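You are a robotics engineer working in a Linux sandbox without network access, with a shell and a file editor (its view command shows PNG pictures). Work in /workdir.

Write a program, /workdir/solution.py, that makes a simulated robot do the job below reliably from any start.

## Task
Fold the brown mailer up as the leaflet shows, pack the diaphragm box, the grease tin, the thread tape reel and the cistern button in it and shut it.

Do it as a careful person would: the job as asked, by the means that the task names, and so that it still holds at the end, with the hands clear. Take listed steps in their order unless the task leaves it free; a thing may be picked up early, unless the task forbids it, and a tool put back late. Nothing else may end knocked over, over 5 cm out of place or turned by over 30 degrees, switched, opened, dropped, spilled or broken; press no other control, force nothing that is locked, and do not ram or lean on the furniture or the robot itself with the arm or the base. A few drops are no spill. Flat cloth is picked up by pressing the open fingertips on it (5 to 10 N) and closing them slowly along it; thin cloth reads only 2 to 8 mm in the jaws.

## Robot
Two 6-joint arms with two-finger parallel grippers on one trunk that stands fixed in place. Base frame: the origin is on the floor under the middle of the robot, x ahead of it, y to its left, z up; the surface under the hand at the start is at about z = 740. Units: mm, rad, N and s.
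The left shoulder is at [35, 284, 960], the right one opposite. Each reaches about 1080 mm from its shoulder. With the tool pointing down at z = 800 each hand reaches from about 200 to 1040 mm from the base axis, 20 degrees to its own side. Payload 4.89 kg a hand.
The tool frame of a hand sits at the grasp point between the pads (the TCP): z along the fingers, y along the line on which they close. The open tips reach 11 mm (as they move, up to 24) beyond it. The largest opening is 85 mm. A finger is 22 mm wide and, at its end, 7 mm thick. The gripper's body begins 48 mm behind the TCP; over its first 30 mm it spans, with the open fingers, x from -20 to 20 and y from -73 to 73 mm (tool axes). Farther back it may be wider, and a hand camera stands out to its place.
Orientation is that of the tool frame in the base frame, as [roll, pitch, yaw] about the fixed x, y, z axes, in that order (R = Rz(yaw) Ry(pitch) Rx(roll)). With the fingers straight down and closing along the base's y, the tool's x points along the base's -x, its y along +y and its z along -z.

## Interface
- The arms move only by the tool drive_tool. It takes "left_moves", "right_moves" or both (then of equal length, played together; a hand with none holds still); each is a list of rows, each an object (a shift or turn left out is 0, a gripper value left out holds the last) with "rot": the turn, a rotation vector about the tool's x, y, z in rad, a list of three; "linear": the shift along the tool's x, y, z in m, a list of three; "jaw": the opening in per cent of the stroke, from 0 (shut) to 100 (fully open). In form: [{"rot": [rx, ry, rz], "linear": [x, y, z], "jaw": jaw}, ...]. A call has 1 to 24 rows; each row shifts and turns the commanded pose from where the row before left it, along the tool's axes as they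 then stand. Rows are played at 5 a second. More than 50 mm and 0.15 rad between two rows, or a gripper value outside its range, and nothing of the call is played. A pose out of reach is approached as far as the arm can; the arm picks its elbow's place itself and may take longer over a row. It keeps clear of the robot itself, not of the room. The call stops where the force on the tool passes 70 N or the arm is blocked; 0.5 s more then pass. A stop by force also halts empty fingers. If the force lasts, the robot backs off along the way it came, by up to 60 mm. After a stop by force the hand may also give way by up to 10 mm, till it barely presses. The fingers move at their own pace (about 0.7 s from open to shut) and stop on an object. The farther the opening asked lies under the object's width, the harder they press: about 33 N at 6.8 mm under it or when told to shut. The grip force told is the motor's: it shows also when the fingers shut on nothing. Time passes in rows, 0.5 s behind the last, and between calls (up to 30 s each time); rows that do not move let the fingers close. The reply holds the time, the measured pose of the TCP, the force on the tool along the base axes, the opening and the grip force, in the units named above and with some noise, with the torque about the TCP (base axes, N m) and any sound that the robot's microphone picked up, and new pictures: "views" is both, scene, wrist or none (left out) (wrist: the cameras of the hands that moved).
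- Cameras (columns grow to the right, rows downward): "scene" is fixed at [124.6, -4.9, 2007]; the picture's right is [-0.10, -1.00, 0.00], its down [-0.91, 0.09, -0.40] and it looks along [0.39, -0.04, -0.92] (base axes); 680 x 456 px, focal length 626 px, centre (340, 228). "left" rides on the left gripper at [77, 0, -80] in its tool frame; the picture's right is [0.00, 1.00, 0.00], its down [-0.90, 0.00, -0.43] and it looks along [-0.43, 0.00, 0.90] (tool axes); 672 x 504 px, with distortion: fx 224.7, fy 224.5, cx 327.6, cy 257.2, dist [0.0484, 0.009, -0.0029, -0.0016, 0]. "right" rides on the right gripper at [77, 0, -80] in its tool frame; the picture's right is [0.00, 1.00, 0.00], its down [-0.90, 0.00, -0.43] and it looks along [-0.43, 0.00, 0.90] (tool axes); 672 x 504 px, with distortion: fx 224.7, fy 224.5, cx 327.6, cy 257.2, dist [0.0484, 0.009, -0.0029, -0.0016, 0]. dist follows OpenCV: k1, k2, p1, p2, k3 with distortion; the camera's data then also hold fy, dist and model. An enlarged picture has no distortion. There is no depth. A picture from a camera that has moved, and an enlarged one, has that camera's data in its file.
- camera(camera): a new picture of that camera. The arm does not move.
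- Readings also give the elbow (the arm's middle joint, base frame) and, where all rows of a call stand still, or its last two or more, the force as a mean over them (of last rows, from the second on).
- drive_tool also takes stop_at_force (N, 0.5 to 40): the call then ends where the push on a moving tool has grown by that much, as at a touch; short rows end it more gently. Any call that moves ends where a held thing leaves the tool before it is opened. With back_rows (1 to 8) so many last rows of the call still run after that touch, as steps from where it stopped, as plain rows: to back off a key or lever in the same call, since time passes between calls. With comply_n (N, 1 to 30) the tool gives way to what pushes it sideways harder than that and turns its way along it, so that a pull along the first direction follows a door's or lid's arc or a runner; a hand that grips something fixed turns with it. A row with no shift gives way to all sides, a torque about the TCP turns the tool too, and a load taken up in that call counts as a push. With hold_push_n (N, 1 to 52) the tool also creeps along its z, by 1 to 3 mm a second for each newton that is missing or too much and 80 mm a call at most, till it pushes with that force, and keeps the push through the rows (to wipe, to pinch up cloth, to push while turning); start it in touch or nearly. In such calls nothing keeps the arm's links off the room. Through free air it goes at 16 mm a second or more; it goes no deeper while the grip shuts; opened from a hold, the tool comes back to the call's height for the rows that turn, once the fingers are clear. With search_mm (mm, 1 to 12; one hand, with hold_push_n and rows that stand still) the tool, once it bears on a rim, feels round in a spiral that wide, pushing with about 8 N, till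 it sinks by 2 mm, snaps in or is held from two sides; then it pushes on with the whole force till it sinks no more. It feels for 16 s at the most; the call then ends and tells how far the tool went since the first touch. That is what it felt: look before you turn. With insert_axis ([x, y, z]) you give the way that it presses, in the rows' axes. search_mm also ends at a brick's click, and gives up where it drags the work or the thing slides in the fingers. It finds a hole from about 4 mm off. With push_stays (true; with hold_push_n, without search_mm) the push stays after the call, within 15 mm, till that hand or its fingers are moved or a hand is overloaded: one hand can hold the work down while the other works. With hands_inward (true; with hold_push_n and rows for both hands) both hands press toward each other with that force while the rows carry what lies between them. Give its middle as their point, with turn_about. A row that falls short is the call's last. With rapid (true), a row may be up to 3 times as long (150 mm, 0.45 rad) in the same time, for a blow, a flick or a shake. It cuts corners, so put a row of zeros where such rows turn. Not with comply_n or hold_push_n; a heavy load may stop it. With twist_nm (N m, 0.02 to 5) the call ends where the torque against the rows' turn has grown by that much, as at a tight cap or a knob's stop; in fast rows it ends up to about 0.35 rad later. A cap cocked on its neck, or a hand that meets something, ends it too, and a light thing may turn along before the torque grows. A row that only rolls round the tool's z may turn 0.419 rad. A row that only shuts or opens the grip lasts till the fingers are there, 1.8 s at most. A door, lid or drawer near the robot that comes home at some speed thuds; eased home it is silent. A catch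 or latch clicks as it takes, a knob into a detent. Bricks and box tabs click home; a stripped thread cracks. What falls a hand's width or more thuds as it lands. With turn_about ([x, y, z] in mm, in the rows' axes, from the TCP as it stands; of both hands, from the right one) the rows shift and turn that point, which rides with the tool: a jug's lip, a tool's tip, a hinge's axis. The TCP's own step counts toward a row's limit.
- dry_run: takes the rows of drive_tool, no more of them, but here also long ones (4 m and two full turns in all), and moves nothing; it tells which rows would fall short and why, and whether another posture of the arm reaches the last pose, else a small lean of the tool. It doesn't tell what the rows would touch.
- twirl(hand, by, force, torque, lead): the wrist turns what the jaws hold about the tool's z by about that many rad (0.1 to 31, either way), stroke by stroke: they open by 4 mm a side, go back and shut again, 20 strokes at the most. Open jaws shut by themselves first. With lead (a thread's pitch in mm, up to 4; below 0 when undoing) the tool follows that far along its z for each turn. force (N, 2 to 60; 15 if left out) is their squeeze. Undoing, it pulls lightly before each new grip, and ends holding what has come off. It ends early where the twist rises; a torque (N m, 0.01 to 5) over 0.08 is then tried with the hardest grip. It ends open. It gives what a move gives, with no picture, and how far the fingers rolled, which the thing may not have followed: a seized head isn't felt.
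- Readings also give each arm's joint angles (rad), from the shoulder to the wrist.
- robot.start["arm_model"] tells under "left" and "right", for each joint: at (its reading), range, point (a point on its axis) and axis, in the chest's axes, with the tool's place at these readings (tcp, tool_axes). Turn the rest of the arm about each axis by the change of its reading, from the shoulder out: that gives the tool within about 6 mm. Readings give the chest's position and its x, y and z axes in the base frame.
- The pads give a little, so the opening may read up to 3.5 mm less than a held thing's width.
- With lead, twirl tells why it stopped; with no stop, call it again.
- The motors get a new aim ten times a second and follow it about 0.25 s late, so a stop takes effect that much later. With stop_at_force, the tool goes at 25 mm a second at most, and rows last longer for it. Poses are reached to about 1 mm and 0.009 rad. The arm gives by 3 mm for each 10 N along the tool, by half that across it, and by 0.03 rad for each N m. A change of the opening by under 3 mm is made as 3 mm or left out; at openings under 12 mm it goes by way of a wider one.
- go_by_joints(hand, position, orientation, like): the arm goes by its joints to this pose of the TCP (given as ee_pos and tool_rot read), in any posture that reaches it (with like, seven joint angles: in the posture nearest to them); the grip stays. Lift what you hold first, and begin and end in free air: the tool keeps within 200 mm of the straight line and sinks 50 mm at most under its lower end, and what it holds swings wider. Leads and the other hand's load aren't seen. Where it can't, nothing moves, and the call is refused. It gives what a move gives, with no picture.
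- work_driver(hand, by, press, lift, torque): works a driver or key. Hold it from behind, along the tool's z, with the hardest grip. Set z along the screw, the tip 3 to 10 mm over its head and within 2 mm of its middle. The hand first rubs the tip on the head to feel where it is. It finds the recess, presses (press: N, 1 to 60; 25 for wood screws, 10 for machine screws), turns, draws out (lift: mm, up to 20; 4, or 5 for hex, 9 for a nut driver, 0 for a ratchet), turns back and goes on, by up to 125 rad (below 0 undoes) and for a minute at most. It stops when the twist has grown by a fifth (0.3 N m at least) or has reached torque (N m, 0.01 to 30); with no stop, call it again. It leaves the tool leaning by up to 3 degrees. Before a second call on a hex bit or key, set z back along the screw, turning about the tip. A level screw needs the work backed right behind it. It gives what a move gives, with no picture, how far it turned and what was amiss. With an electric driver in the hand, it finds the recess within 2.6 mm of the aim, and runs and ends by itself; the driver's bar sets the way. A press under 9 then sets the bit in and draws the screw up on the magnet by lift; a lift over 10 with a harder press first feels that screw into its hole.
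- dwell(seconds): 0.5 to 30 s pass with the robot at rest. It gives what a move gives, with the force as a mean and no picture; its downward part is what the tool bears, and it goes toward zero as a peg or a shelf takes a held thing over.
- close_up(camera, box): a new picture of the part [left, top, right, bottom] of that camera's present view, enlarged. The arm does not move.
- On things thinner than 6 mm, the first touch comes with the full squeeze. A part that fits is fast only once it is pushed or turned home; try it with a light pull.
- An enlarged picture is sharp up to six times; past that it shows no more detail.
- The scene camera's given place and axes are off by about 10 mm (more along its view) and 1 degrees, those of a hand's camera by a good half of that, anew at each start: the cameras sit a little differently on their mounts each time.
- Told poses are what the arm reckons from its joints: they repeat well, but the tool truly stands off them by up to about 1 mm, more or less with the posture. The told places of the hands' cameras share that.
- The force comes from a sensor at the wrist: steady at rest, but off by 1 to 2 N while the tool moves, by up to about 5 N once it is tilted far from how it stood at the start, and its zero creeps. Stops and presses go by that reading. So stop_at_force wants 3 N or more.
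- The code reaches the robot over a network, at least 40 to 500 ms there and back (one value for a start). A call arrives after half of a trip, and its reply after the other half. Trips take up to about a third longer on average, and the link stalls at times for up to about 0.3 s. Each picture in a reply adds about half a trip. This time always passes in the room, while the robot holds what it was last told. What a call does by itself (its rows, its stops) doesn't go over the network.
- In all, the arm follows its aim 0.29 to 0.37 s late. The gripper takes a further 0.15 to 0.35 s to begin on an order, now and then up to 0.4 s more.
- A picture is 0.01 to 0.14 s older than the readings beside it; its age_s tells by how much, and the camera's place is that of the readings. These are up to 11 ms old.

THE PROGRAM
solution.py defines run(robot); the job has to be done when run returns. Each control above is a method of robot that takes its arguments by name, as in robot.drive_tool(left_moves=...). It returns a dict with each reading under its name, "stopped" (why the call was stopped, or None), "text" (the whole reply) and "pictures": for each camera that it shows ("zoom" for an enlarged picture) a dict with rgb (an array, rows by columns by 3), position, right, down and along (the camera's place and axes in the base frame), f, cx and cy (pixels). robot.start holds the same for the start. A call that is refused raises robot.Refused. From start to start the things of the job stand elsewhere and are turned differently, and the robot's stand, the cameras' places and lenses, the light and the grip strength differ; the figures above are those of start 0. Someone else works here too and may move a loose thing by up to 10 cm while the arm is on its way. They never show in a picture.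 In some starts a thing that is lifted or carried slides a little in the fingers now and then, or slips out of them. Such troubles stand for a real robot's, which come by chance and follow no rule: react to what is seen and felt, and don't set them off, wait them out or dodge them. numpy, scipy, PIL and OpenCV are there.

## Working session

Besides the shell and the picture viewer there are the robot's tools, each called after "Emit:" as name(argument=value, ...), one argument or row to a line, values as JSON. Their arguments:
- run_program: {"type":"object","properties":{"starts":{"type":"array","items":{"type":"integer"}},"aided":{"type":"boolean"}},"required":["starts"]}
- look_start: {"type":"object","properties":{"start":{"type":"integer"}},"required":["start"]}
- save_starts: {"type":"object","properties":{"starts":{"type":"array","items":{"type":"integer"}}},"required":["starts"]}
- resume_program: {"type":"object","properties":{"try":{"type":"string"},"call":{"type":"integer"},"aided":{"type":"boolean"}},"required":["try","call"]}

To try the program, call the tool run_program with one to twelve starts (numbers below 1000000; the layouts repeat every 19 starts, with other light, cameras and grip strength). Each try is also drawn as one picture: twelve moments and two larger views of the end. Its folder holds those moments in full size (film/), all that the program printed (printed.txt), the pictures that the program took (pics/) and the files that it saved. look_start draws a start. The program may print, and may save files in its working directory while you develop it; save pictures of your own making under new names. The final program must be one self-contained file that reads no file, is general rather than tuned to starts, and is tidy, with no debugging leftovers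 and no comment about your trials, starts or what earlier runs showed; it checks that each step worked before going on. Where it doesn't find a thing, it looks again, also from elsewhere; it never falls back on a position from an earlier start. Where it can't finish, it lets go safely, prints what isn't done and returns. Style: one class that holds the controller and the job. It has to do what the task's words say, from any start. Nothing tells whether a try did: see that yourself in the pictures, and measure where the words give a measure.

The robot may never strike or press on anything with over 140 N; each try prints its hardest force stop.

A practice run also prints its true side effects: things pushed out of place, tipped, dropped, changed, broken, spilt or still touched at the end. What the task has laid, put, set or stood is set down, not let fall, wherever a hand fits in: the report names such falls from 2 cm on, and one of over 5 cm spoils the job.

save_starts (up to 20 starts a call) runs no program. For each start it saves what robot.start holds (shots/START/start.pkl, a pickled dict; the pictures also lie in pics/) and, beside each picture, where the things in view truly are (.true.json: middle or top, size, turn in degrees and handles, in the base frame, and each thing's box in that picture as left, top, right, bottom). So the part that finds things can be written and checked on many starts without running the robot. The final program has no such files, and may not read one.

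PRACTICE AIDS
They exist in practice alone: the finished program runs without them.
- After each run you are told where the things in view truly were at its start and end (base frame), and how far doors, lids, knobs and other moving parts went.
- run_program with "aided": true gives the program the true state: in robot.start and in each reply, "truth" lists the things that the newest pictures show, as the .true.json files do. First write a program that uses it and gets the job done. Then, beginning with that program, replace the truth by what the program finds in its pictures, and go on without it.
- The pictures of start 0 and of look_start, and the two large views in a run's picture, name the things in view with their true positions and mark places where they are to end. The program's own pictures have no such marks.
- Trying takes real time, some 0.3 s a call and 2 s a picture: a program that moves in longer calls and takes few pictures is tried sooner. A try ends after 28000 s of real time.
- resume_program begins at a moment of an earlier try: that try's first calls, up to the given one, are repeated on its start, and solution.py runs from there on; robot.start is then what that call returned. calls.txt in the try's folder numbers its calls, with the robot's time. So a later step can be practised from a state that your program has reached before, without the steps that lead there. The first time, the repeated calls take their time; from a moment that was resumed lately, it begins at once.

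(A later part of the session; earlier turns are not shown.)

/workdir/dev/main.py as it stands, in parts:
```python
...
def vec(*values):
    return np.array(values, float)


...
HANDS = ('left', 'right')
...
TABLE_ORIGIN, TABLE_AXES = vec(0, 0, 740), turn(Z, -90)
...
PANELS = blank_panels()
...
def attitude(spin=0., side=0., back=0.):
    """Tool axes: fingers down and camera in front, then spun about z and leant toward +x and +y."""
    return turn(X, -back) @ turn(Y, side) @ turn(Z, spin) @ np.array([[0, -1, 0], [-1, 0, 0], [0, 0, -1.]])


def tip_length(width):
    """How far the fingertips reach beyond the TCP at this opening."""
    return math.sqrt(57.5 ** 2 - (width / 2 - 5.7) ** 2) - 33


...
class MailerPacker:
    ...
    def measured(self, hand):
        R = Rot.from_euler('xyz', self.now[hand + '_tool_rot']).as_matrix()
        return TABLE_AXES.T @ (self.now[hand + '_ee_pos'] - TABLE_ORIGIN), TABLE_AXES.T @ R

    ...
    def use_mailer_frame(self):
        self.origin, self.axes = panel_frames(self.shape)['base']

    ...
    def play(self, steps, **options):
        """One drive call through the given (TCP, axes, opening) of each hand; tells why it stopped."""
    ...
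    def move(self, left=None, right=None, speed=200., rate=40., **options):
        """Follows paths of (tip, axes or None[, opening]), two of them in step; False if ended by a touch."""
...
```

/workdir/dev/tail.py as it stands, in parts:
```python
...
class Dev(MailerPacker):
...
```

```bash
cd /workdir; for s in 21 19; do echo == $s; grep -v "spot\|down" runs/042_start$s/log.txt | cut -c1-230; done
```

```text
== 21
20 survey edge 419.5 L4 q=0.97 (-22,148.3,31.9) err 1.3,0.8,-0.1
20 park grease tin
53   observe L7 q=0.98 (-22,148.7,32.0) err 1.4,1.2,-0.0
53 turn_blank
53     shove [150  65] to [-50 131] 0
73   observe L9 q=0.98 (-53,49.2,-2.7) err 0.4,0.7,0.3
73     shove [174 -63] to [-49 131] 0
89   observe L11 q=0.89 (-50,58.3,-0.1) err 1.1,1.8,-0.1
89 fold_back_wall 0
107     press l 21 22N z=-3.9 clicks 0
117    TEXT stopped in row 3 (left hand): the held thing left the tool; the commanded pose is now the measured one
125     press l 44 45N z=-12.4 clicks 0
134     press r 33 28N z=8.5 clicks 0
152    TEXT stopped in row 4 (left hand): the held thing left the tool; the commanded pose is now the measured one
164   observe L12 q=0.94 (-51,56.4,0.3) err 1.0,0.9,0.3 back=99 LBE=-43/-44 RBE=-44/-44 RWn=13/14
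164 fold_front_wall 0
171     press l 40 40N z=-10.7 clicks 0
182     press r 30 16N z=7.6 clicks 0
207   observe L13 q=0.97 (-51,58.5,1.3) err 0.9,1.0,0.3 front=96 back=99 LFE=-46 LBE=-44/-43 RFE=-45 RBE=-44/-43 RWn=14/14
207 fold_ears 1
213     press l 28 27N z=-6.3 clicks 0
253   observe L14 q=0.99 (-51,59.0,1.2) err 1.0,0.5,0.2 front=91 back=90 LFE=-46 LBE=-44/-43 RFE=90 RBE=90/89 RWn=14/14
253 fold_ears -1
259     press r 28 25N z=-5.0 clicks 0
298   observe L15 q=0.99 (-51,59.3,1.2) err 1.1,0.8,0.2 front=89 back=88 LFE=90 LBE=90/91 RFE=90 RBE=90/89 RWn=14/14
298 slide_tray 16
317    LAG 1.6 2.8
319   observe L16 q=0.99 (-51,15.2,0.7) err 1.1,0.7,-0.3 front=91 back=88 LFE=90 LBE=90/91 RFE=90 RBE=90/89 RWn=14/14
319 roll_side 1
326     press l 33 34N z=-7.7 clicks 0
344 [wing] (-52,14,741) 1 0 BW=92 FW=90 LBE=91 LFE=91 RFE=92 | 1,-4,34 -2,-1,-0
355 [lifted] (-52,16,741) 0 0 BW=92 FW=90 LBE=91 LFE=91 RBE=91 RFE=92 RIW=12 RLWn=-12 ROW=91 RWT=47 | 1,-3,35 2,-0,2
372 [seated] (-50,16,741) 1 0 BW=92 FW=90 LBE=91 LFE=91 RFE=90 RIW=99 RLWn=-12 ROW=90 RWT=80 | 4,-1,34 0,-0,-1
379    TEXT heard: click, click
380     press r 32 31N z=37.8 clicks 2
392    LAG 1.8 2.8
394   observe L17 q=0.98 (-51,16.0,0.8) err 0.1,0.5,-0.2 front=91 back=91 LFE=90 LBE=90/91 RFE=90 RBE=90/90 RWn=-10/-12 RW=89/89 RT=90/91 RL=90/88
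394 roll_side -1
400     press r 33 34N z=-8.0 clicks 2
417 [wing] (-51,16,741) 0 0 BW=91 FW=90 LFE=91 RBE=90 RFE=90 RIW=88 RLWn=-12 ROW=89 RWT=91 | -1,-1,0 -1,-4,34
429 [lifted] (-50,18,741) 0 0 LBE=91 LFE=91 LIW=12 LOW=91 LWT=49 RBE=90 RFE=90 RIW=88 ROW=89 RWT=91 | -4,-0,2 -1,-2,33
445 [seated] (-52,18,741) 0 0 FW=90 LFE=90 LIW=99 LOW=90 LWT=80 RBE=90 RFE=90 RIW=88 ROW=89 RWT=91 | 0,-1,0 -4,-2,32
452    TEXT heard: click, click
454     press l 32 30N z=37.8 clicks 4
466    LAG 1.7 3.2
468   observe L18 q=0.96 (-50,18.0,0.3) err 1.1,1.5,0.3 front=90 back=90 LFE=90 LBE=90/90 LWn=-9/-12 LW=90/89 LT=90/92 LL=90 RFE=90 RBE=90/90 RWn=-11/-12 RW=89/89 RT=90/91 RL=90
468 slide_tray 90
487    LAG 1.9 2.6
489   observe L19 q=0.99 (-51,89.4,0.4) err 0.0,0.9,0.4 front=91 back=90 LFE=90 LBE=90/90 LWn=-10/-12 LW=90/89 LT=90/92 LL=90 RFE=90 RBE=90/90 RWn=-11/-12 RW=89/89 RT=90/91 RL=90
489 stow diaphragm box
493    LAG 2.1 3.3
525 stow grease tin
560 stow thread tape reel
594 stow cistern button
636   observe L32 q=0.99 (-51,89.2,0.4) err 0.1,0.7,0.4 front=91 back=90 LFE=90 LBE=90/90 LWn=-11/-12 LW=90/89 LT=90/92 LL=90 RFE=90 RBE=90/90 RWn=-12/-12 RW=89/89 RT=90/91 RL=90
636 crease_lid 0
695   observe L33 q=0.98 (-51,91.9,0.7) err 0.4,0.4,-0.3 front=91 back=90 flap=63/64 LFE=90 LBE=90/90 LWn=106/103 LW=90/89 LT=90/92 LL=90 RFE=90 RBE=90/90 RWn=109/96 RW=89/89 RT=90/91 RL=90
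695 tuck_lid_in 0
703     press l 23 21N z=40.4 clicks 4
740   observe L34 q=0.99 (-51,92.1,-0.6) err 0.7,0.6,0.4 front=91 back=91 lid=83 flap=88 LFE=90 LBE=90/90 LWn=106/103 LW=90/89 LT=90/92 LL=90/88 RFE=90 RBE=90/90 RWn=109/96 RW=89/89 RT=90/91 RL=90/88
740 tuck_lid_in 1
750     press l 23 24N z=39.1 clicks 4
787   observe L35 q=0.99 (-51,92.6,-0.7) err 0.9,1.1,0.3 front=91 back=91 lid=82 flap=88 LFE=90 LBE=90/90 LWn=106/103 LW=91/89 LT=90/92 LL=90/88 RFE=90 RBE=90/90 RWn=109/96 RW=89/89 RT=90/91 RL=90/88
787 tuck_lid_in 2
795     press l 23 20N z=40.4 clicks 4
830    LAG 2.2 1.4
832   observe L36 q=0.98 (-51,92.9,-0.8) err 1.0,0.4,0.2 front=91 back=91 lid=82 flap=89 LFE=90 LBE=90/90 LWn=106/103 LW=90/89 LT=90/92 LL=90/88 RFE=90 RBE=90/90 RWn=109/96 RW=89/89 RT=90/91 RL=90/88
832 WITHDRAW
== 19
16 survey edge 370.0 L4 q=0.98 (-37,165.1,-14.1) err -0.4,0.1,-0.1
16 park diaphragm box
41 park grease tin
66   observe L9 q=0.98 (-38,165.4,-14.0) err -0.7,0.4,-0.0
66 turn_blank
66     shove [150 -65] to [-50 131] 0
82   observe L11 q=0.99 (-51,60.8,1.4) err -0.9,0.8,0.4
82     shove [174  63] to [-52 131] 0
94   observe L13 q=0.98 (-52,56.1,0.0) err -1.2,1.1,0.0
94 fold_back_wall 0
108     press l 21 19N z=-4.4 clicks 0
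118    TEXT stopped in row 3 (left hand): the held thing left the tool; the commanded pose is now the measured one
125     press l 44 46N z=-15.5 clicks 0
133     press r 33 28N z=8.9 clicks 0
150    TEXT stopped in row 4 (left hand): the held thing left the tool; the commanded pose is now the measured one
160   observe L14 q=0.99 (-54,54.6,0.5) err -0.7,0.6,-0.5 back=100 LBE=-43/-44 RBE=-43/-44 RWn=13/14
160 fold_front_wall 0
165     press l 40 39N z=-9.4 clicks 0
167    TEXT right hand out of reach, approached as far as the arm can: row 5 (row 5: the arm would meet the robot's body; short by 6.0 mm and 0.0 rad)
167 ERROR in fold_front_wall out of reach
167 WITHDRAW
177    LAG 14.6 1.7
178   observe L15 q=0.99 (-57,51.2,0.7) err -0.7,0.2,-0.3 back=99 LBE=-44/-43 RBE=-43/-43 RWn=13/14
178 fold_front_wall 1
178     shove [174 -63] to [-57 131] 0
189    LAG 14.8 1.4
190   observe L16 q=0.98 (-57,55.0,0.8) err -0.9,0.0,-0.2 back=98 LBE=-44/-43 RBE=-43/-43 RWn=13/14
194     press l 40 44N z=0.0 clicks 0
201    TEXT stopped in row 16 (left hand): the force on the tool passed its limit at 70 N (the readings are from after the stop); the commanded pose is now the measured one
201 ERROR in fold_front_wall stopped in row 16 (left hand): the force on the tool passed its limit at 70 N (the readings are from after the stop); the commanded pose is now the me
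201 WITHDRAW
210    LAG 2.3 2.3
212   observe L17 q=0.97 (-57,92.2,8.4) err -0.7,0.2,0.4 front=76 back=96 LFE=-3 LBE=-44/-43 RFE=-2/-1 RBE=-43/-43 RWn=13/14
212 fold_front_wall 2
212     shove [174  63] to [-67 131] 0
224   observe L18 q=0.97 (-63,56.3,-0.2) err -0.9,0.3,-0.2 front=76 back=95 LFE=-3 LBE=-44/-43 RFE=-3 RBE=-43/-43 RWn=13/14
230     press l 40 38N z=-6.2 clicks 0
236    TEXT stopped in row 16 (left hand): the force on the tool passed its limit at 70 N (the readings are from after the stop); the commanded pose is now the measured one
236 ERROR in fold_front_wall stopped in row 16 (left hand): the force on the tool passed its limit at 70 N (the readings are from after the stop); the commanded pose is now the me
236 WITHDRAW
246   observe L19 q=0.91 (-63,88.6,10.8) err -0.5,0.6,-0.2 front=77 back=95 LFE=-2 LBE=-44/-43 RFE=15/-1 RBE=-44/-43 RWn=13/14
246     OVERRIDE RFE
246 WITHDRAW
```

```bash
cd /workdir; for s in 25 26; do echo == $s; grep -v "spot\|down" runs/042_start$s/log.txt | cut -c1-230 | awk '/fold_back_wall/{p=1} p'; done
```

```text
== 25
110 fold_back_wall 0
127     press l 21 19N z=-4.8 clicks 0
137    TEXT stopped in row 3 (left hand): the held thing left the tool; the commanded pose is now the measured one
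146     press l 44 45N z=-13.0 clicks 0
155     press r 33 27N z=8.0 clicks 0
174    TEXT stopped in row 4 (left hand): the held thing left the tool; the commanded pose is now the measured one
186   observe L14 q=0.97 (-52,57.0,0.6) err -0.4,1.5,0.6 back=99 LBE=-43/-44 RBE=-45/-44 RWn=13/14
186 fold_front_wall 0
192     press l 40 39N z=-10.6 clicks 0
198    TEXT stopped in row 14 (left hand): the force on the tool passed its limit at 70 N (the readings are from after the stop); the commanded pose is now the measured one
198 ERROR in fold_front_wall stopped in row 14 (left hand): the force on the tool passed its limit at 70 N (the readings are from after the stop); the commanded pose is now the me
198 WITHDRAW
209    LAG 2.6 0.6
211   observe L15 q=0.98 (-57,88.1,10.4) err -0.5,1.6,0.4 front=50 back=97 LBE=-43/-44 RBE=-44/-44 RWn=13/14
211 fold_front_wall 1
211     shove [174  63] to [-70 131] 0
226    LAG 2.2 0.7
228   observe L16 q=0.97 (-62,57.8,0.1) err -0.2,1.3,0.1 front=50 back=96 LBE=-44/-44 RBE=-44/-44 RWn=13/14
234     press l 40 40N z=-9.1 clicks 0
245     press r 36 22N z=3.3 clicks 0
268    LAG 2.3 0.9
270   observe L17 q=0.99 (-62,59.8,1.2) err 0.2,1.3,0.2 front=97 back=95 LFE=-46 LBE=-44/-44 RFE=-45 RBE=-44/-43 RWn=13/14
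270 fold_ears 1
276     press l 28 28N z=-4.1 clicks 0
313    LAG 2.3 1.0
315   observe L18 q=0.99 (-62,60.2,1.3) err -0.6,1.7,0.3 front=92 back=90 LFE=-46 LBE=-44/-44 RFE=90 RBE=90/91 RWn=13/14
315 fold_ears -1
321     press r 28 26N z=-5.7 clicks 0
359   observe L19 q=0.99 (-62,60.6,1.3) err -0.7,1.1,0.3 front=90 back=90 LFE=90 LBE=90/91 RFE=90 RBE=90/91 RWn=13/14
359 slide_tray 16
378    LAG 2.3 2.0
380   observe L20 q=0.98 (-62,17.0,0.4) err 0.1,1.5,0.4 front=91 back=89 LFE=90 LBE=90/91 RFE=90 RBE=90/91 RWn=13/14
380 roll_side 1
386     press l 33 32N z=-6.3 clicks 0
404 [wing] (-62,16,741) 0 0 BW=91 FW=90 LBE=91 LFE=91 RBE=91 | 4,-4,35 -1,1,-0
416 [lifted] (-63,18,741) 0 0 BW=91 FW=90 LBE=91 LFE=91 RBE=91 RFE=92 RIW=12 RLWn=-12 ROW=91 RWT=47 | 3,-2,35 2,2,2
421    TEXT stopped in row 1 (left hand): the force on the tool passed its limit at 70 N (the readings are from after the stop); the commanded pose is now the measured one
421 ERROR in roll_side stopped in row 1 (left hand): the force on the tool passed its limit at 70 N (the readings are from after the stop); the commanded pose is now the mea
421 WITHDRAW
423    TEXT stopped in row 6 (right hand): the held thing left the tool; the commanded pose is now the measured one
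444 OBSERVE FAILED the mailer was not recognised
444   observe L22 q=0.21 (-62,17.0,0.4) err -103.9,-25.5,-10.6 front=91/89 back=89/90 LFE=90 LBE=90 RFE=90/89 RBE=90 RWn=-8/-12 RW=50/89 RT=40/81 RL=60/86
444     OVERRIDE x y yaw RT RW RL
446 roll_side -1
452    TEXT heard: click, click
452     press r 33 38N z=-0.4 clicks 2
464 [lifted] (24,-20,748) 59 4 BW=91 FW=89 LBE=90 lid=4 RFE=90 RIW=85 RLWn=-12 ROW=90 RWT=96 | -3,3,2 -6,-3,48
474    TEXT left hand out of reach, approached as far as the arm can: row 1 (row 1: the arm can't take that pose from this posture; short by 0.0 mm and 0.07 rad)
481 [seated] (37,-24,745) 65 2 BW=92 FW=89 LBE=90 lid=20 RFE=90 RIW=85 RLWn=-12 ROW=90 RWT=96 | -0,-0,1 7,-5,46
491     press l 32 7N z=29.4 clicks 2
503    LAG 8.8 1.0
511    LAG 8.8 1.0
513 OBSERVE FAILED the mailer was not recognised
513   observe L25 q=0.29 (42,42.5,11.0) err -100.0,-58.0,11.0 front=90/89 back=90/91 lid=-0/11 LFE=90 LBE=90 LW=90 LT=90 LL=90/0 RFE=90/90 RBE=90 RWn=-8/-13 RW=89/90 RT=81/96 RL=86/85
513     OVERRIDE x y yaw lid LL
515    LAG 8.5 1.2
515 roll_side -1
520     press r 33 40N z=-0.4 clicks 2
539 [wing] (112,42,749) 47 5 BW=91 FW=89 lid=11 RFE=90 RIW=85 RLWn=-13 ROW=90 RWT=96 | 0,-0,-0 -7,-3,36
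543 [lifted] (112,42,749) 47 4 BW=91 FW=89 LBE=90 lid=11 RFE=90 RIW=85 RLWn=-13 ROW=90 RWT=96 | 0,0,0 -8,-2,34
559 [seated] (119,40,747) 49 3 BW=92 FW=89 LBE=90 lid=23 RFE=90 RIW=85 RLWn=-13 ROW=90 RWT=96 | -2,1,1 6,-2,32
568     press l 32 13N z=29.4 clicks 2
581    LAG 8.3 1.6
588    LAG 8.6 1.2
590 OBSERVE FAILED the mailer was not recognised
590   observe L28 q=0.04 (142,100.5,0.0) err -102.0,-58.0,-1.0 front=90/89 back=90/92 lid=11/24 LFE=90 LBE=90 LWn=-8 LW=50 LT=40 LL=60/0 RFE=90/90 RBE=90 RWn=-8/-13 RW=89/90 RT=81/96 RL=86/85
590     OVERRIDE x y lid LL
592    LAG 7.9 2.1
592 roll_side -1
598     press r 33 40N z=-0.4 clicks 2
616 [wing] (215,102,768) 47 6 BW=92 FW=89 LFE=91 lid=10 RFE=90 RIW=86 RLWn=-13 ROW=90 RWT=95 | -0,1,-0 -8,-4,61
620 [lifted] (215,102,768) 47 6 BW=92 FW=89 LBE=90 lid=10 RFE=90 RIW=86 RLWn=-13 ROW=90 RWT=95 | -0,0,0 -8,-4,60
636 [seated] (228,96,765) 53 5 BW=92 FW=89 LBE=90 LLWn=3 lid=22 RFE=90 RIW=87 RLWn=-13 ROW=90 RWT=94 | -1,3,-0 12,-2,50
646     press l 32 12N z=29.4 clicks 2
654    TEXT the right forearm leant on something, up to 48 N stopped in row 7 (right hand): the arm was blocked (forearm on something outside); the commanded pose is now the measured one
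654 OBSERVE FAILED stopped in row 7 (right hand): the arm was blocked (forearm on something outside); the commanded pose is now the measured one
654   observe L29 q=0.04 (244,158.5,0.0) err 5.0,75.0,-1.0 front=90/89 back=90/92 lid=24/24 LFE=90 LBE=90 LWn=-8 LW=50 LT=40 LL=60/0 RFE=90/90 RBE=90 RWn=-8/-13 RW=89/90 RT=81/96 RL=86/85
654     OVERRIDE x y LL
656 WITHDRAW
658    TEXT the right forearm leant on something, up to 6 N heard: thud
== 26
112 fold_back_wall 0
128     press l 21 19N z=-3.2 clicks 0
138    TEXT stopped in row 4 (left hand): the held thing left the tool; the commanded pose is now the measured one
146     press l 44 44N z=-13.0 clicks 0
154     press r 33 25N z=6.8 clicks 0
172    TEXT stopped in row 4 (left hand): the held thing left the tool; the commanded pose is now the measured one
182   observe L14 q=0.96 (-56,51.3,2.0) err -0.4,1.8,0.0 back=99 LBE=-35/-42 RBE=-42/-42 RWn=14/16
182 fold_front_wall 0
182     shove [174 -63] to [-59 131] 0
196   observe L15 q=0.92 (-57,55.2,-0.7) err -1.0,0.7,0.3 back=99 LBE=-35/-42 RBE=-42/-42 RWn=14/16
202     press l 40 39N z=-11.1 clicks 0
212     press r 30 13N z=7.6 clicks 0
237   observe L16 q=0.96 (-57,56.8,0.3) err -0.8,1.3,0.3 front=97 back=98 LFE=-45 LBE=-36/-42 RFE=-45 RBE=-42/-42 RWn=14/16
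237 fold_ears 1
242     press l 28 25N z=-5.9 clicks 0
279   observe L17 q=0.97 (-57,56.9,0.3) err -0.6,0.4,0.3 front=90 back=89 LFE=-46 LBE=-36/-42 RFE=90 RBE=90/90 RWn=15/16
279 fold_ears -1
286     press r 28 29N z=-8.0 clicks 0
324   observe L18 q=0.98 (-57,57.6,0.4) err -1.0,1.1,0.4 front=89 back=88 LFE=90 LBE=90/92 RFE=90 RBE=90/89 RWn=16/16
324 slide_tray 16
344   observe L19 q=0.99 (-57,14.7,-0.2) err -0.4,0.2,-0.2 front=91 back=87 LFE=90 LBE=90/92 RFE=90 RBE=90/89 RWn=16/16
344 roll_side 1
350     press l 33 32N z=-7.8 clicks 0
366 [wing] (-57,14,741) 0 0 BW=92 FW=90 LBE=92 LFE=89 RFE=92 | 2,-3,31 -1,-2,0
378 [lifted] (-58,16,741) 0 0 BW=92 FW=90 LBE=92 LFE=89 RBE=91 RFE=92 RIW=12 RLWn=-9 ROW=91 RWT=46 | 1,-2,32 2,-1,2
393 [seated] (-57,16,741) 0 0 BW=92 FW=90 LBE=92 LFE=89 RFE=89 RIW=63 RLWn=-9 ROW=51 RWT=40 | 2,-1,31 0,-0,1
401     press r 32 29N z=35.9 clicks 0
412    LAG 1.7 2.1
414   observe L20 q=0.98 (-59,15.3,-0.2) err -1.1,0.8,-0.2 front=92 back=91 LFE=90 LBE=90/92 RFE=90 RBE=90/90 RWn=-8/-9 RW=51/49 RT=40/40 RL=60/63
414 roll_side 1
420     press l 33 32N z=-8.2 clicks 0
423 [lifted] (-58,16,741) 0 0 BW=91 FW=90 LBE=92 LFE=89 RBE=90 RFE=92 RIW=63 RLWn=-9 ROW=77 RWT=40 | 2,-5,32 1,-2,1
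440 [seated] (-58,16,741) 0 0 BW=91 FW=90 LBE=92 LFE=89 RFE=89 RIW=67 RLWn=-9 ROW=52 RWT=40 | 2,-3,31 0,-0,1
448     press r 32 28N z=37.2 clicks 0
460    LAG 2.4 3.1
462   observe L21 q=0.99 (-60,16.4,-0.1) err -0.7,0.9,-0.1 front=92 back=91 LFE=90 LBE=90/92 RFE=90 RBE=90/90 RWn=-9/-9 RW=53/51 RT=40/39 RL=60/67
462 roll_side 1
468     press l 33 34N z=-8.7 clicks 0
472 [lifted] (-60,16,741) 0 0 BW=91 FW=90 LBE=92 LFE=89 RBE=90 RFE=92 RIW=67 RLWn=-9 ROW=76 RWT=40 | 2,-5,34 0,-1,0
488 [seated] (-59,16,741) 0 0 BW=91 FW=91 LBE=92 LFE=89 RFE=89 RIW=68 RLWn=-9 ROW=52 RWT=40 | 3,-3,33 0,-0,1
496     press r 32 29N z=36.8 clicks 0
508    LAG 2.4 3.7
510   observe L22 q=0.99 (-61,17.3,-0.1) err -0.7,0.8,-0.1 front=92 back=91 LFE=90 LBE=90/92 RFE=90 RBE=90/90 RWn=-9/-9 RW=54/52 RT=40/38 RL=60/68
510 WITHDRAW
```

```bash
cd /workdir; grep -n -A26 "def before_front_wall" dev/main_038.py | cut -c1-170; grep -n -A26 "def before_front_wall" dev/main_039.py | cut -c1-170; ls runs/042_start25; cat runs/042_start25/printed.txt | cut -c1-200; cat dev/mk.sh dev/res.py dev/loc.py
```

```text
774:    def before_front_wall(angle, gap=0.):
775-        """The right fingertip under or before the front wall when that stands at angle."""
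776-        lean = np.interp(angle, (60, 110), (30, 0))
777-        R, hinge = attitude(0, 18, -lean), vec(40, -56.5, 1.5)
778-        along, out = vec(0, -cos(angle), sin(angle)), vec(0, -sin(angle), -cos(angle))
779-        if angle < 90 - lean:
780-            face, down = vec(0, cos(lean), sin(lean)), vec(0, sin(lean), -cos(lean))
781-            return hinge + 48 * along + 1.5 * out + 14 * down - (11 + gap) * face, R
782-        return against(hinge + np.interp(angle, (100, 160), (34, 38)) * along + (1.5 + gap) * out, out, R), R
783-
784-    def fold_front_wall(self, attempt):
785-        post = attitude(0, -19, -11)
786-        start, R = self.before_front_wall(0, 2)
787-        self.move(left=[((-90, -15, 120), post, 0), ((-32, -2, 70), post), ((-32, 11, 20), post)],
788-                  right=[((200, -40, 150), attitude(0, 18), 0), (start + (20, -25, 100), attitude(0, 18, -15))])
789-        self.pin('left', -32, 11, post, 17)
790-        self.go('right', (start + (0, -16, 20), R), (start + (0, -10, -10), R), (start + (0, 0, -8), R), speed=120)
791-        self.go('right', *[self.before_front_wall(a) for a in range(0, 151, 10)], speed=55)
792-        self.go('right', (self.before_front_wall(155)[0] - (10 + 4 * attempt) * Z, None), speed=30)
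793-        self.robot.dwell(seconds=9)
794-        self.go('right', *[self.before_front_wall(a) for a in range(150, 69, -10)], self.before_front_wall(70, 15), speed=80)
795-        self.go('right', (self.before_front_wall(70, 15)[0] + (40, 0, 90), attitude(0, 20, -10)))
796-        self.unpin('left')
797-
798-    @staticmethod
799-    def outside_ear(side, end, angle, gap=0.):
800-        """A fingertip outside an ear (end: -1 front, 1 back) when that is turned in by angle."""
813:    def before_front_wall(angle, gap=0.):
814-        """The right fingertip under or before the front wall when that stands at angle."""
815-        lean = np.interp(angle, (66, 110), (24, 0))
816-        R, hinge = attitude(0, 17, -lean), vec(40, -56.5, 1.5)
817-        along, out = vec(0, -cos(angle), sin(angle)), vec(0, -sin(angle), -cos(angle))
818-        if angle < 90 - lean:
819-            face, down = vec(0, cos(lean), sin(lean)), vec(0, sin(lean), -cos(lean))
820-            return hinge + 48 * along + 1.5 * out + 14 * down - (11 + gap) * face, R
821-        return against(hinge + np.interp(angle, (100, 160), (34, 38)) * along + (1.5 + gap) * out, out, R), R
822-
823-    def fold_front_wall(self, attempt):
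824-        post = attitude(0, -19, -11)
825-        start, R = self.before_front_wall(0, 2)
826-        self.square_up(5)
827-        self.move(left=[((-90, -15, 120), post, 0), ((-32, -2, 70), post), ((-32, 11, 20), post)],
828-                  right=[((200, -40, 150), attitude(0, 18), 0), (start + (20, -25, 100), attitude(0, 18, -15))])
829-        self.press('left', (-32, 11, CARD), 36)
830-        self.go('right', (start + (0, -16, 20), R), (start + (0, -10, -10), R), (start + (0, 0, -8), R), speed=120)
831-        self.go('right', *[self.before_front_wall(a) for a in range(0, 151, 10)], speed=55)
832-        self.go('right', (self.before_front_wall(155)[0] - (10 + 4 * attempt) * Z, None), speed=30)
833-        self.robot.dwell(seconds=9)
834-        self.go('right', *[self.before_front_wall(a) for a in range(150, 69, -10)], self.before_front_wall(70, 15), speed=80)
835-        self.go('right', (self.before_front_wall(70, 15)[0] + (40, 0, 90), attitude(0, 20, -10)))
836-        self.unpin('left')
837-
838-    @staticmethod
839-    def outside_ear(side, end, angle, gap=0.):
calls.txt
film
film.png
log.txt
observed.pkl
pics
printed.txt
solution.py
Folding the front wall: stopped in row 14 (left hand): the force on the tool passed its limit at 70 N (the readings are from after the stop); the commanded pose is now the measured one
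Rolling the right side: stopped in row 1 (left hand): the force on the tool passed its limit at 70 N (the readings are from after the stop); the commanded pose is now the measured one
Stopped: Rolling the left side did not work. Not done: roll the side walls over; pack the diaphragm box; pack the grease tin; pack the thread tape reel; pack the cistern button; fold the wings and the
#!/bin/bash
cd /workdir; if [ "$1" = final ]; then cp dev/main.py solution.py; else cat dev/main.py dev/tail.py $@ > solution.py; fi; python3 -c "import solution"
"""res.py RUN TIME [RUN TIME ...] -- body.py : builds solution.py that resumes with the state of the last observe at TIME."""
import sys,pickle,re,os,numpy as np
args=sys.argv[1:]; body=open(args[-1]).read(); S={}
for run,t in zip(args[:-1:2],args[1:-1:2]):
    t=float(t); d=f'/workdir/runs/{run}/'
    calls=[(int(l.split()[0]),float(l.split()[1])) for l in open(d+'calls.txt') if l[0].isdigit()]
    n,tt=min(calls,key=lambda c:abs(c[1]-t))
    times=[float(l.split()[0]) for l in open(d+'log.txt') if re.match(r'\d+ +observe',l)]
    o=pickle.load(open(d+'observed.pkl','rb'))[max(i for i,x in enumerate(times) if x<=t+.6)]
    S[round(tt,1)]=dict(shape={k:round(float(v),2) for k,v in o['after'].items()},mounts={h:np.round(v,3).tolist() for h,v in o['mounts'].items()},edge=float(o['edge']),things={k:(p.tolist(),float(y)) for k,(p,y) in o.get('things',{}).items()})
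    print(run,'call',n,'t',tt)
open('/tmp/res_tail.py','w').write(f'''

STATES={S!r}
def restore(robot, cls=None):
    j=(cls or Dev)(robot); s=STATES[min(STATES,key=lambda t:abs(t-robot.start['clock']))]
    j.shape=dict(s['shape']); j.edge=s['edge']; j.mounts={{h:np.array(v) for h,v in s['mounts'].items()}}; j.things={{k:(np.array(p),y) for k,(p,y) in s['things'].items()}}
    j.jaw={{h:(0 if w<1.5 else w) for h,w in j.jaw.items()}}; j.use_mailer_frame(); j.agreement=0
    return j
'''+body)
os.system('./mk.sh /tmp/res_tail.py')
"""Runs main's methods on the local stand-in, with perfect sight."""
from sim import Sim
from main import *
NAMES = {'front wall': 'front', 'back wall': 'back', 'tuck flap': 'flap'}
def short(n): return NAMES.get(n, n.replace('lid wing', 'wing').replace('outer wall', 'wall').replace('wall top', 'top').replace('inner wall', 'lining'))
class S(Sim):
    def reply(s,stopped,truth=True):
        r=super().reply(stopped,truth); r['text']='click, click' if r['sound'] else ''; return r
class L(MailerPacker):
    verbose=True
    def see(s):
        s.shape={}
        for t in s.robot.truth():
            n=t['name']
            if n=='brown mailer': p=TABLE_AXES.T@(t['centre']-TABLE_ORIGIN); s.shape.update(x=p[0],y=p[1],yaw=wrap(t['yaw']+90),base=0.)
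            elif 'now' in t: s.shape[short(n[13:])]=t['now']
        s.use_mailer_frame()
    def observe(s,*r):
        s.see(); c=vec(s.shape['x'],s.shape['y'],0); s.use_table_frame()
        s.move(*[[(c+(k*185,-15,170),attitude(0,k*22),0)] for k in SIDES]); s.see()
    def move(s,*a,**k):
        r=super().move(*a,**k)
        if s.verbose:
            import sys; f=sys._getframe(1)
            while f.f_code.co_name in('go','move'): f=f.f_back
            s.robot.state(f'{f.f_code.co_name}:{f.f_lineno}')
        return r
def setup(inset=56.5,cls=L,edge=420,**rest):
    full={n:rest[short(n).replace(' ','_')] for n in __import__('sim').PAN if short(n).replace(' ','_') in rest}
    r=S(edge=edge,pose=(edge+inset,50,-90),rest={k:v for k,v in full.items() if v>0})
    for n,a in full.items():
        if a<0:
            i=r.names.index(n); r.mn[i]=a/.58-8; r.d.qpos[r.qa[i]]=math.radians(a)
    r.run(.3); r.rec=20
    j=cls(r); j.edge=edge; j.verbose=False; j.observe(); j.verbose=True; r.state('start'); return j
```

```bash
cd /workdir/dev; cat > /tmp/e43.py <<'EOF'


def run(robot):
    j = Dev(robot)
    j.edge = 370
    j.shape = {**dict.fromkeys(PANELS, 0.), 'x': -50., 'y': 370 + 56.5, 'yaw': 0.}
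    j.use_mailer_frame()
    def lagv(tag):
        j.play({h: [j.aim[h] + (j.jaw[h],)] for h in HANDS})
        print(tag, f"t={j.now['clock']:.1f}", *[(np.round(j.measured(h)[0] - j.aim[h][0], 1).tolist(), np.round(1000 * Rot.from_matrix(j.measured(h)[1] @ j.aim[h][1].T).as_rotvec()).tolist()) for h in HANDS])
    lagv('start')
    j.move(left=[((-150, -15, 220), attitude(0, -19, -11), 0)], right=[((200, -40, 220), attitude(0, 18), 0)])
    lagv('moved')
    def dry(tip, R):
        p0, R0 = j.aim['right']
        p = j.origin + tip - R[:, 2] * tip_length(0)
        r = robot.dry_run(right_moves=[{'linear': (R0.T @ (p - p0) / 1000).tolist(), 'rot': Rot.from_matrix(R0.T @ R).as_rotvec().tolist()}])
        return r['text']
    print(dry(vec(40, -100, 100), attitude(0, 17, -24))[-400:])
    print(dry(vec(40, -160, -10), attitude(0, 17, -24))[-400:])
    for side in (17, 25):
        for lean in (24, 20, 17):
            for z in (8, -22):
                lo, hi = -200, -80
                for _ in range(6):
                    m = (lo + hi) / 2
                    if 'short by' in dry(vec(40, m, z), attitude(0, side, -lean)): lo = m
                    else: hi = m
                print('side', side, 'lean', lean, 'z', z, 'min y', round(hi))
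    for k in range(3):
        j.move(left=[((-300, 200, 320), attitude(60, -30, -11), 0), ((-150, -15, 220), attitude(0, -19, -11))], right=[((300, 200, 320), attitude(-90, 50), 0), ((200, -40, 220), attitude(0, 18))])
        lagv('loop')
    for h in HANDS:
        p, R = j.aim[h]
        j.now = robot.go_by_joints(hand=h, position=(TABLE_AXES @ p + TABLE_ORIGIN).tolist(), orientation=Rot.from_matrix(TABLE_AXES @ R).as_euler('xyz').tolist(), like=list(j.now[h + '_joint angles']))
        print([l for l in j.now['text'].split('\n') if not l.startswith(('left_', 'right_', 'chest'))])
    lagv('joints')
    j.move(left=[((-300, 200, 320), attitude(60, -30, -11), 0)], right=[((300, 200, 320), attitude(-90, 50), 0)])
    lagv('after')
EOF
./mk.sh /tmp/e43.py
```

```text
(no output)
```

Emit:
run_program(
  starts=[0],
  aided=true,
)

```text
start 0: the program ran to its end; ended at 38 s after 88 calls; force stops 0; side effects: none; picture: runs/043_start0/film.png
truly, at the start (base frame, mm): brown mailer middle [535.0, 37.0, 741.0], turned -104.0 degrees; diaphragm box middle [437.0, 273.0, 749.0], turned 145.0 degrees; brown mailer inside top [539.0, 36.0, 743.0], turned -104.0 degrees; grease tin middle [745.0, 180.0, 749.0], turned -62.0 degrees; thread tape reel middle [576.0, -262.0, 748.0], turned -103.0 degrees; cistern button middle [686.0, -256.0, 749.0], turned -88.0 degrees; brown mailer right back ear middle [584.0, -93.0, 741.0], turned to 0.0 degrees (shut 90.0, open 0.0); brown mailer right inner wall middle [493.0, -130.0, 741.0], turned to 0.0 degrees (shut 90.0, open 0.0); brown mailer right lid wing middle [667.0, -99.0, 741.0], turned to 0.0 degrees (shut 90.0, open 0.0); brown mailer right wall top middle [500.0, -104.0, 741.0],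 turned to 0.0 degrees (shut 90.0, open 0.0); brown mailer left wall top middle [570.0, 177.0, 741.0], turned to 0.0 degrees (shut 90.0, open 0.0); brown mailer left front ear middle [485.0, 167.0, 741.0], turned to -0.0 degrees (shut 90.0, open 0.0); brown mailer left inner wall middle [576.0, 203.0, 741.0], turned to 0.0 degrees (shut 90.0, open 0.0); brown mailer left outer wall middle [563.0, 151.0, 741.0], turned to 0.0 degrees (shut 90.0, open 0.0); brown mailer right outer wall middle [506.0, -77.0, 741.0], turned to 0.0 degrees (shut 90.0, open 0.0); brown mailer left back ear middle [639.0, 129.0, 741.0], turned to 0.0 degrees (shut 90.0, open 0.0)
truly, at the end (base frame, mm): brown mailer middle [535.0, 37.0, 741.0], turned -104.0 degrees; diaphragm box middle [437.0, 273.0, 749.0], turned 145.0 degrees; brown mailer inside top [539.0, 36.0, 743.0], turned -104.0 degrees; grease tin middle [745.0, 180.0, 749.0], turned -62.0 degrees; thread tape reel middle [576.0, -262.0, 748.0], turned -103.0 degrees; cistern button middle [686.0, -256.0, 749.0], turned -88.0 degrees; brown mailer right lid wing middle [667.0, -99.0, 741.0], turned to 0.0 degrees (shut 90.0, open 0.0); brown mailer left inner wall middle [576.0, 203.0, 741.0], turned to 0.0 degrees (shut 90.0, open 0.0); brown mailer right back ear middle [584.0, -93.0, 741.0], turned to 0.0 degrees (shut 90.0, open 0.0); brown mailer right inner wall middle [493.0, -130.0, 741.0], turned to 0.0 degrees (shut 90.0, open 0.0); brown mailer left wall top middle [570.0, 177.0, 741.0], turned to 0.0 degrees (shut 90.0, open 0.0); brown mailer right wall top middle [500.0, -104.0, 741.0], turned to 0.0 degrees (shut 90.0, open 0.0); brown mailer right outer wall middle [506.0, -77.0, 741.0], turned to 0.0 degrees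 (shut 90.0, open 0.0); brown mailer left outer wall middle [563.0, 151.0, 741.0], turned to 0.0 degrees (shut 90.0, open 0.0); brown mailer left back ear middle [639.0, 129.0, 741.0], turned to 0.0 degrees (shut 90.0, open 0.0); brown mailer left front ear middle [485.0, 167.0, 741.0], turned to -0.0 degrees (shut 90.0, open 0.0)
truly, parts that move: brown mailer right back ear turns from 90 (shut) to 0 (open) degrees: 0 at the start, 0 to 0 on the way, 0 at the end; brown mailer right inner wall turns from 90 (shut) to 0 (open) degrees: 0 at the start, 0 to 0 on the way, 0 at the end; brown mailer right lid wing turns from 90 (shut) to 0 (open) degrees: 0 at the start, 0 to 0 on the way, 0 at the end; brown mailer right wall top turns from 90 (shut) to 0 (open) degrees: 0 at the start, 0 to 0 on the way, 0 at the end; brown mailer left wall top turns from 90 (shut) to 0 (open) degrees: 0 at the start, 0 to 0 on the way, 0 at the end; brown mailer left front ear turns from 90 (shut) to 0 (open) degrees: -0 at the start, -0 to -0 on the way, -0 at the end; brown mailer left inner wall turns from 90 (shut) to 0 (open) degrees: 0 at the start, 0 to 0 on the way, 0 at the end; brown mailer left outer wall turns from 90 (shut) to 0 (open) degrees: 0 at the start, 0 to 0 on the way, 0 at the end
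start t=1.6 ([-0.1, 0.0, 0.0], [0.0, 0.0, 0.0]) ([-0.1, 0.0, 0.0], [0.0, 0.0, 0.0])
moved t=4.8 ([-0.4, -0.0, -0.3], [4.0, 0.0, 2.0]) ([-0.2, 0.3, 0.1], [3.0, 0.0, -2.0])
every row is in reach
right hand would fall short: row 1 (row 1: the arm would meet the robot's body; short by 18.0 mm and 0.017 rad; no clear posture reaches the last pose from here; it does with the tool turned by [-0.192, 0.175, -0.017] rad about the base axes)
side 17 lean 24 z 8 min y -198
side 17 lean 24 z -22 min y -123
side 17 lean 20 z 8 min y -198
side 17 lean 20 z -22 min y -132
side 17 lean 17 z 8 min y -198
side 17 lean 17 z -22 min y -144
side 25 lean 24 z 8 min y -148
side 25 lean 24 z -22 min y -125
side 25 lean 20 z 8 min y -198
side 25 lean 20 z -22 min y -132
side 25 lean 17 z 8 min y -198
side 25 lean 17 z -22 min y -138
loop t=17.9 ([-0.3, 0.1, -0.2], [-1.0, -2.0, 1.0]) ([-0.1, -0.1, 0.3], [0.0, 0.0, -2.0])
loop t=24.4 ([0.1, 0.8, -0.4], [-5.0, -2.0, 0.0]) ([0.1, 0.4, 0.4], [3.0, 1.0, -2.0])
loop t=30.9 ([0.2, 0.7, 0.0], [-4.0, -2.0, 1.0]) ([-0.7, 1.0, -0.2], [-4.0, 5.0, -4.0])
['clock: 31.9']
['clock: 32.9']
joints t=33.8 ([0.1, -0.2, 0.0], [-4.0, -2.0, 1.0]) ([0.3, -0.2, -0.4], [-4.0, 5.0, -4.0])
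after t=38.1 ([0.5, 0.0, -0.1], [-0.0, 2.0, 1.0]) ([0.1, 0.4, -0.3], [-1.0, 0.0, -3.0])
```

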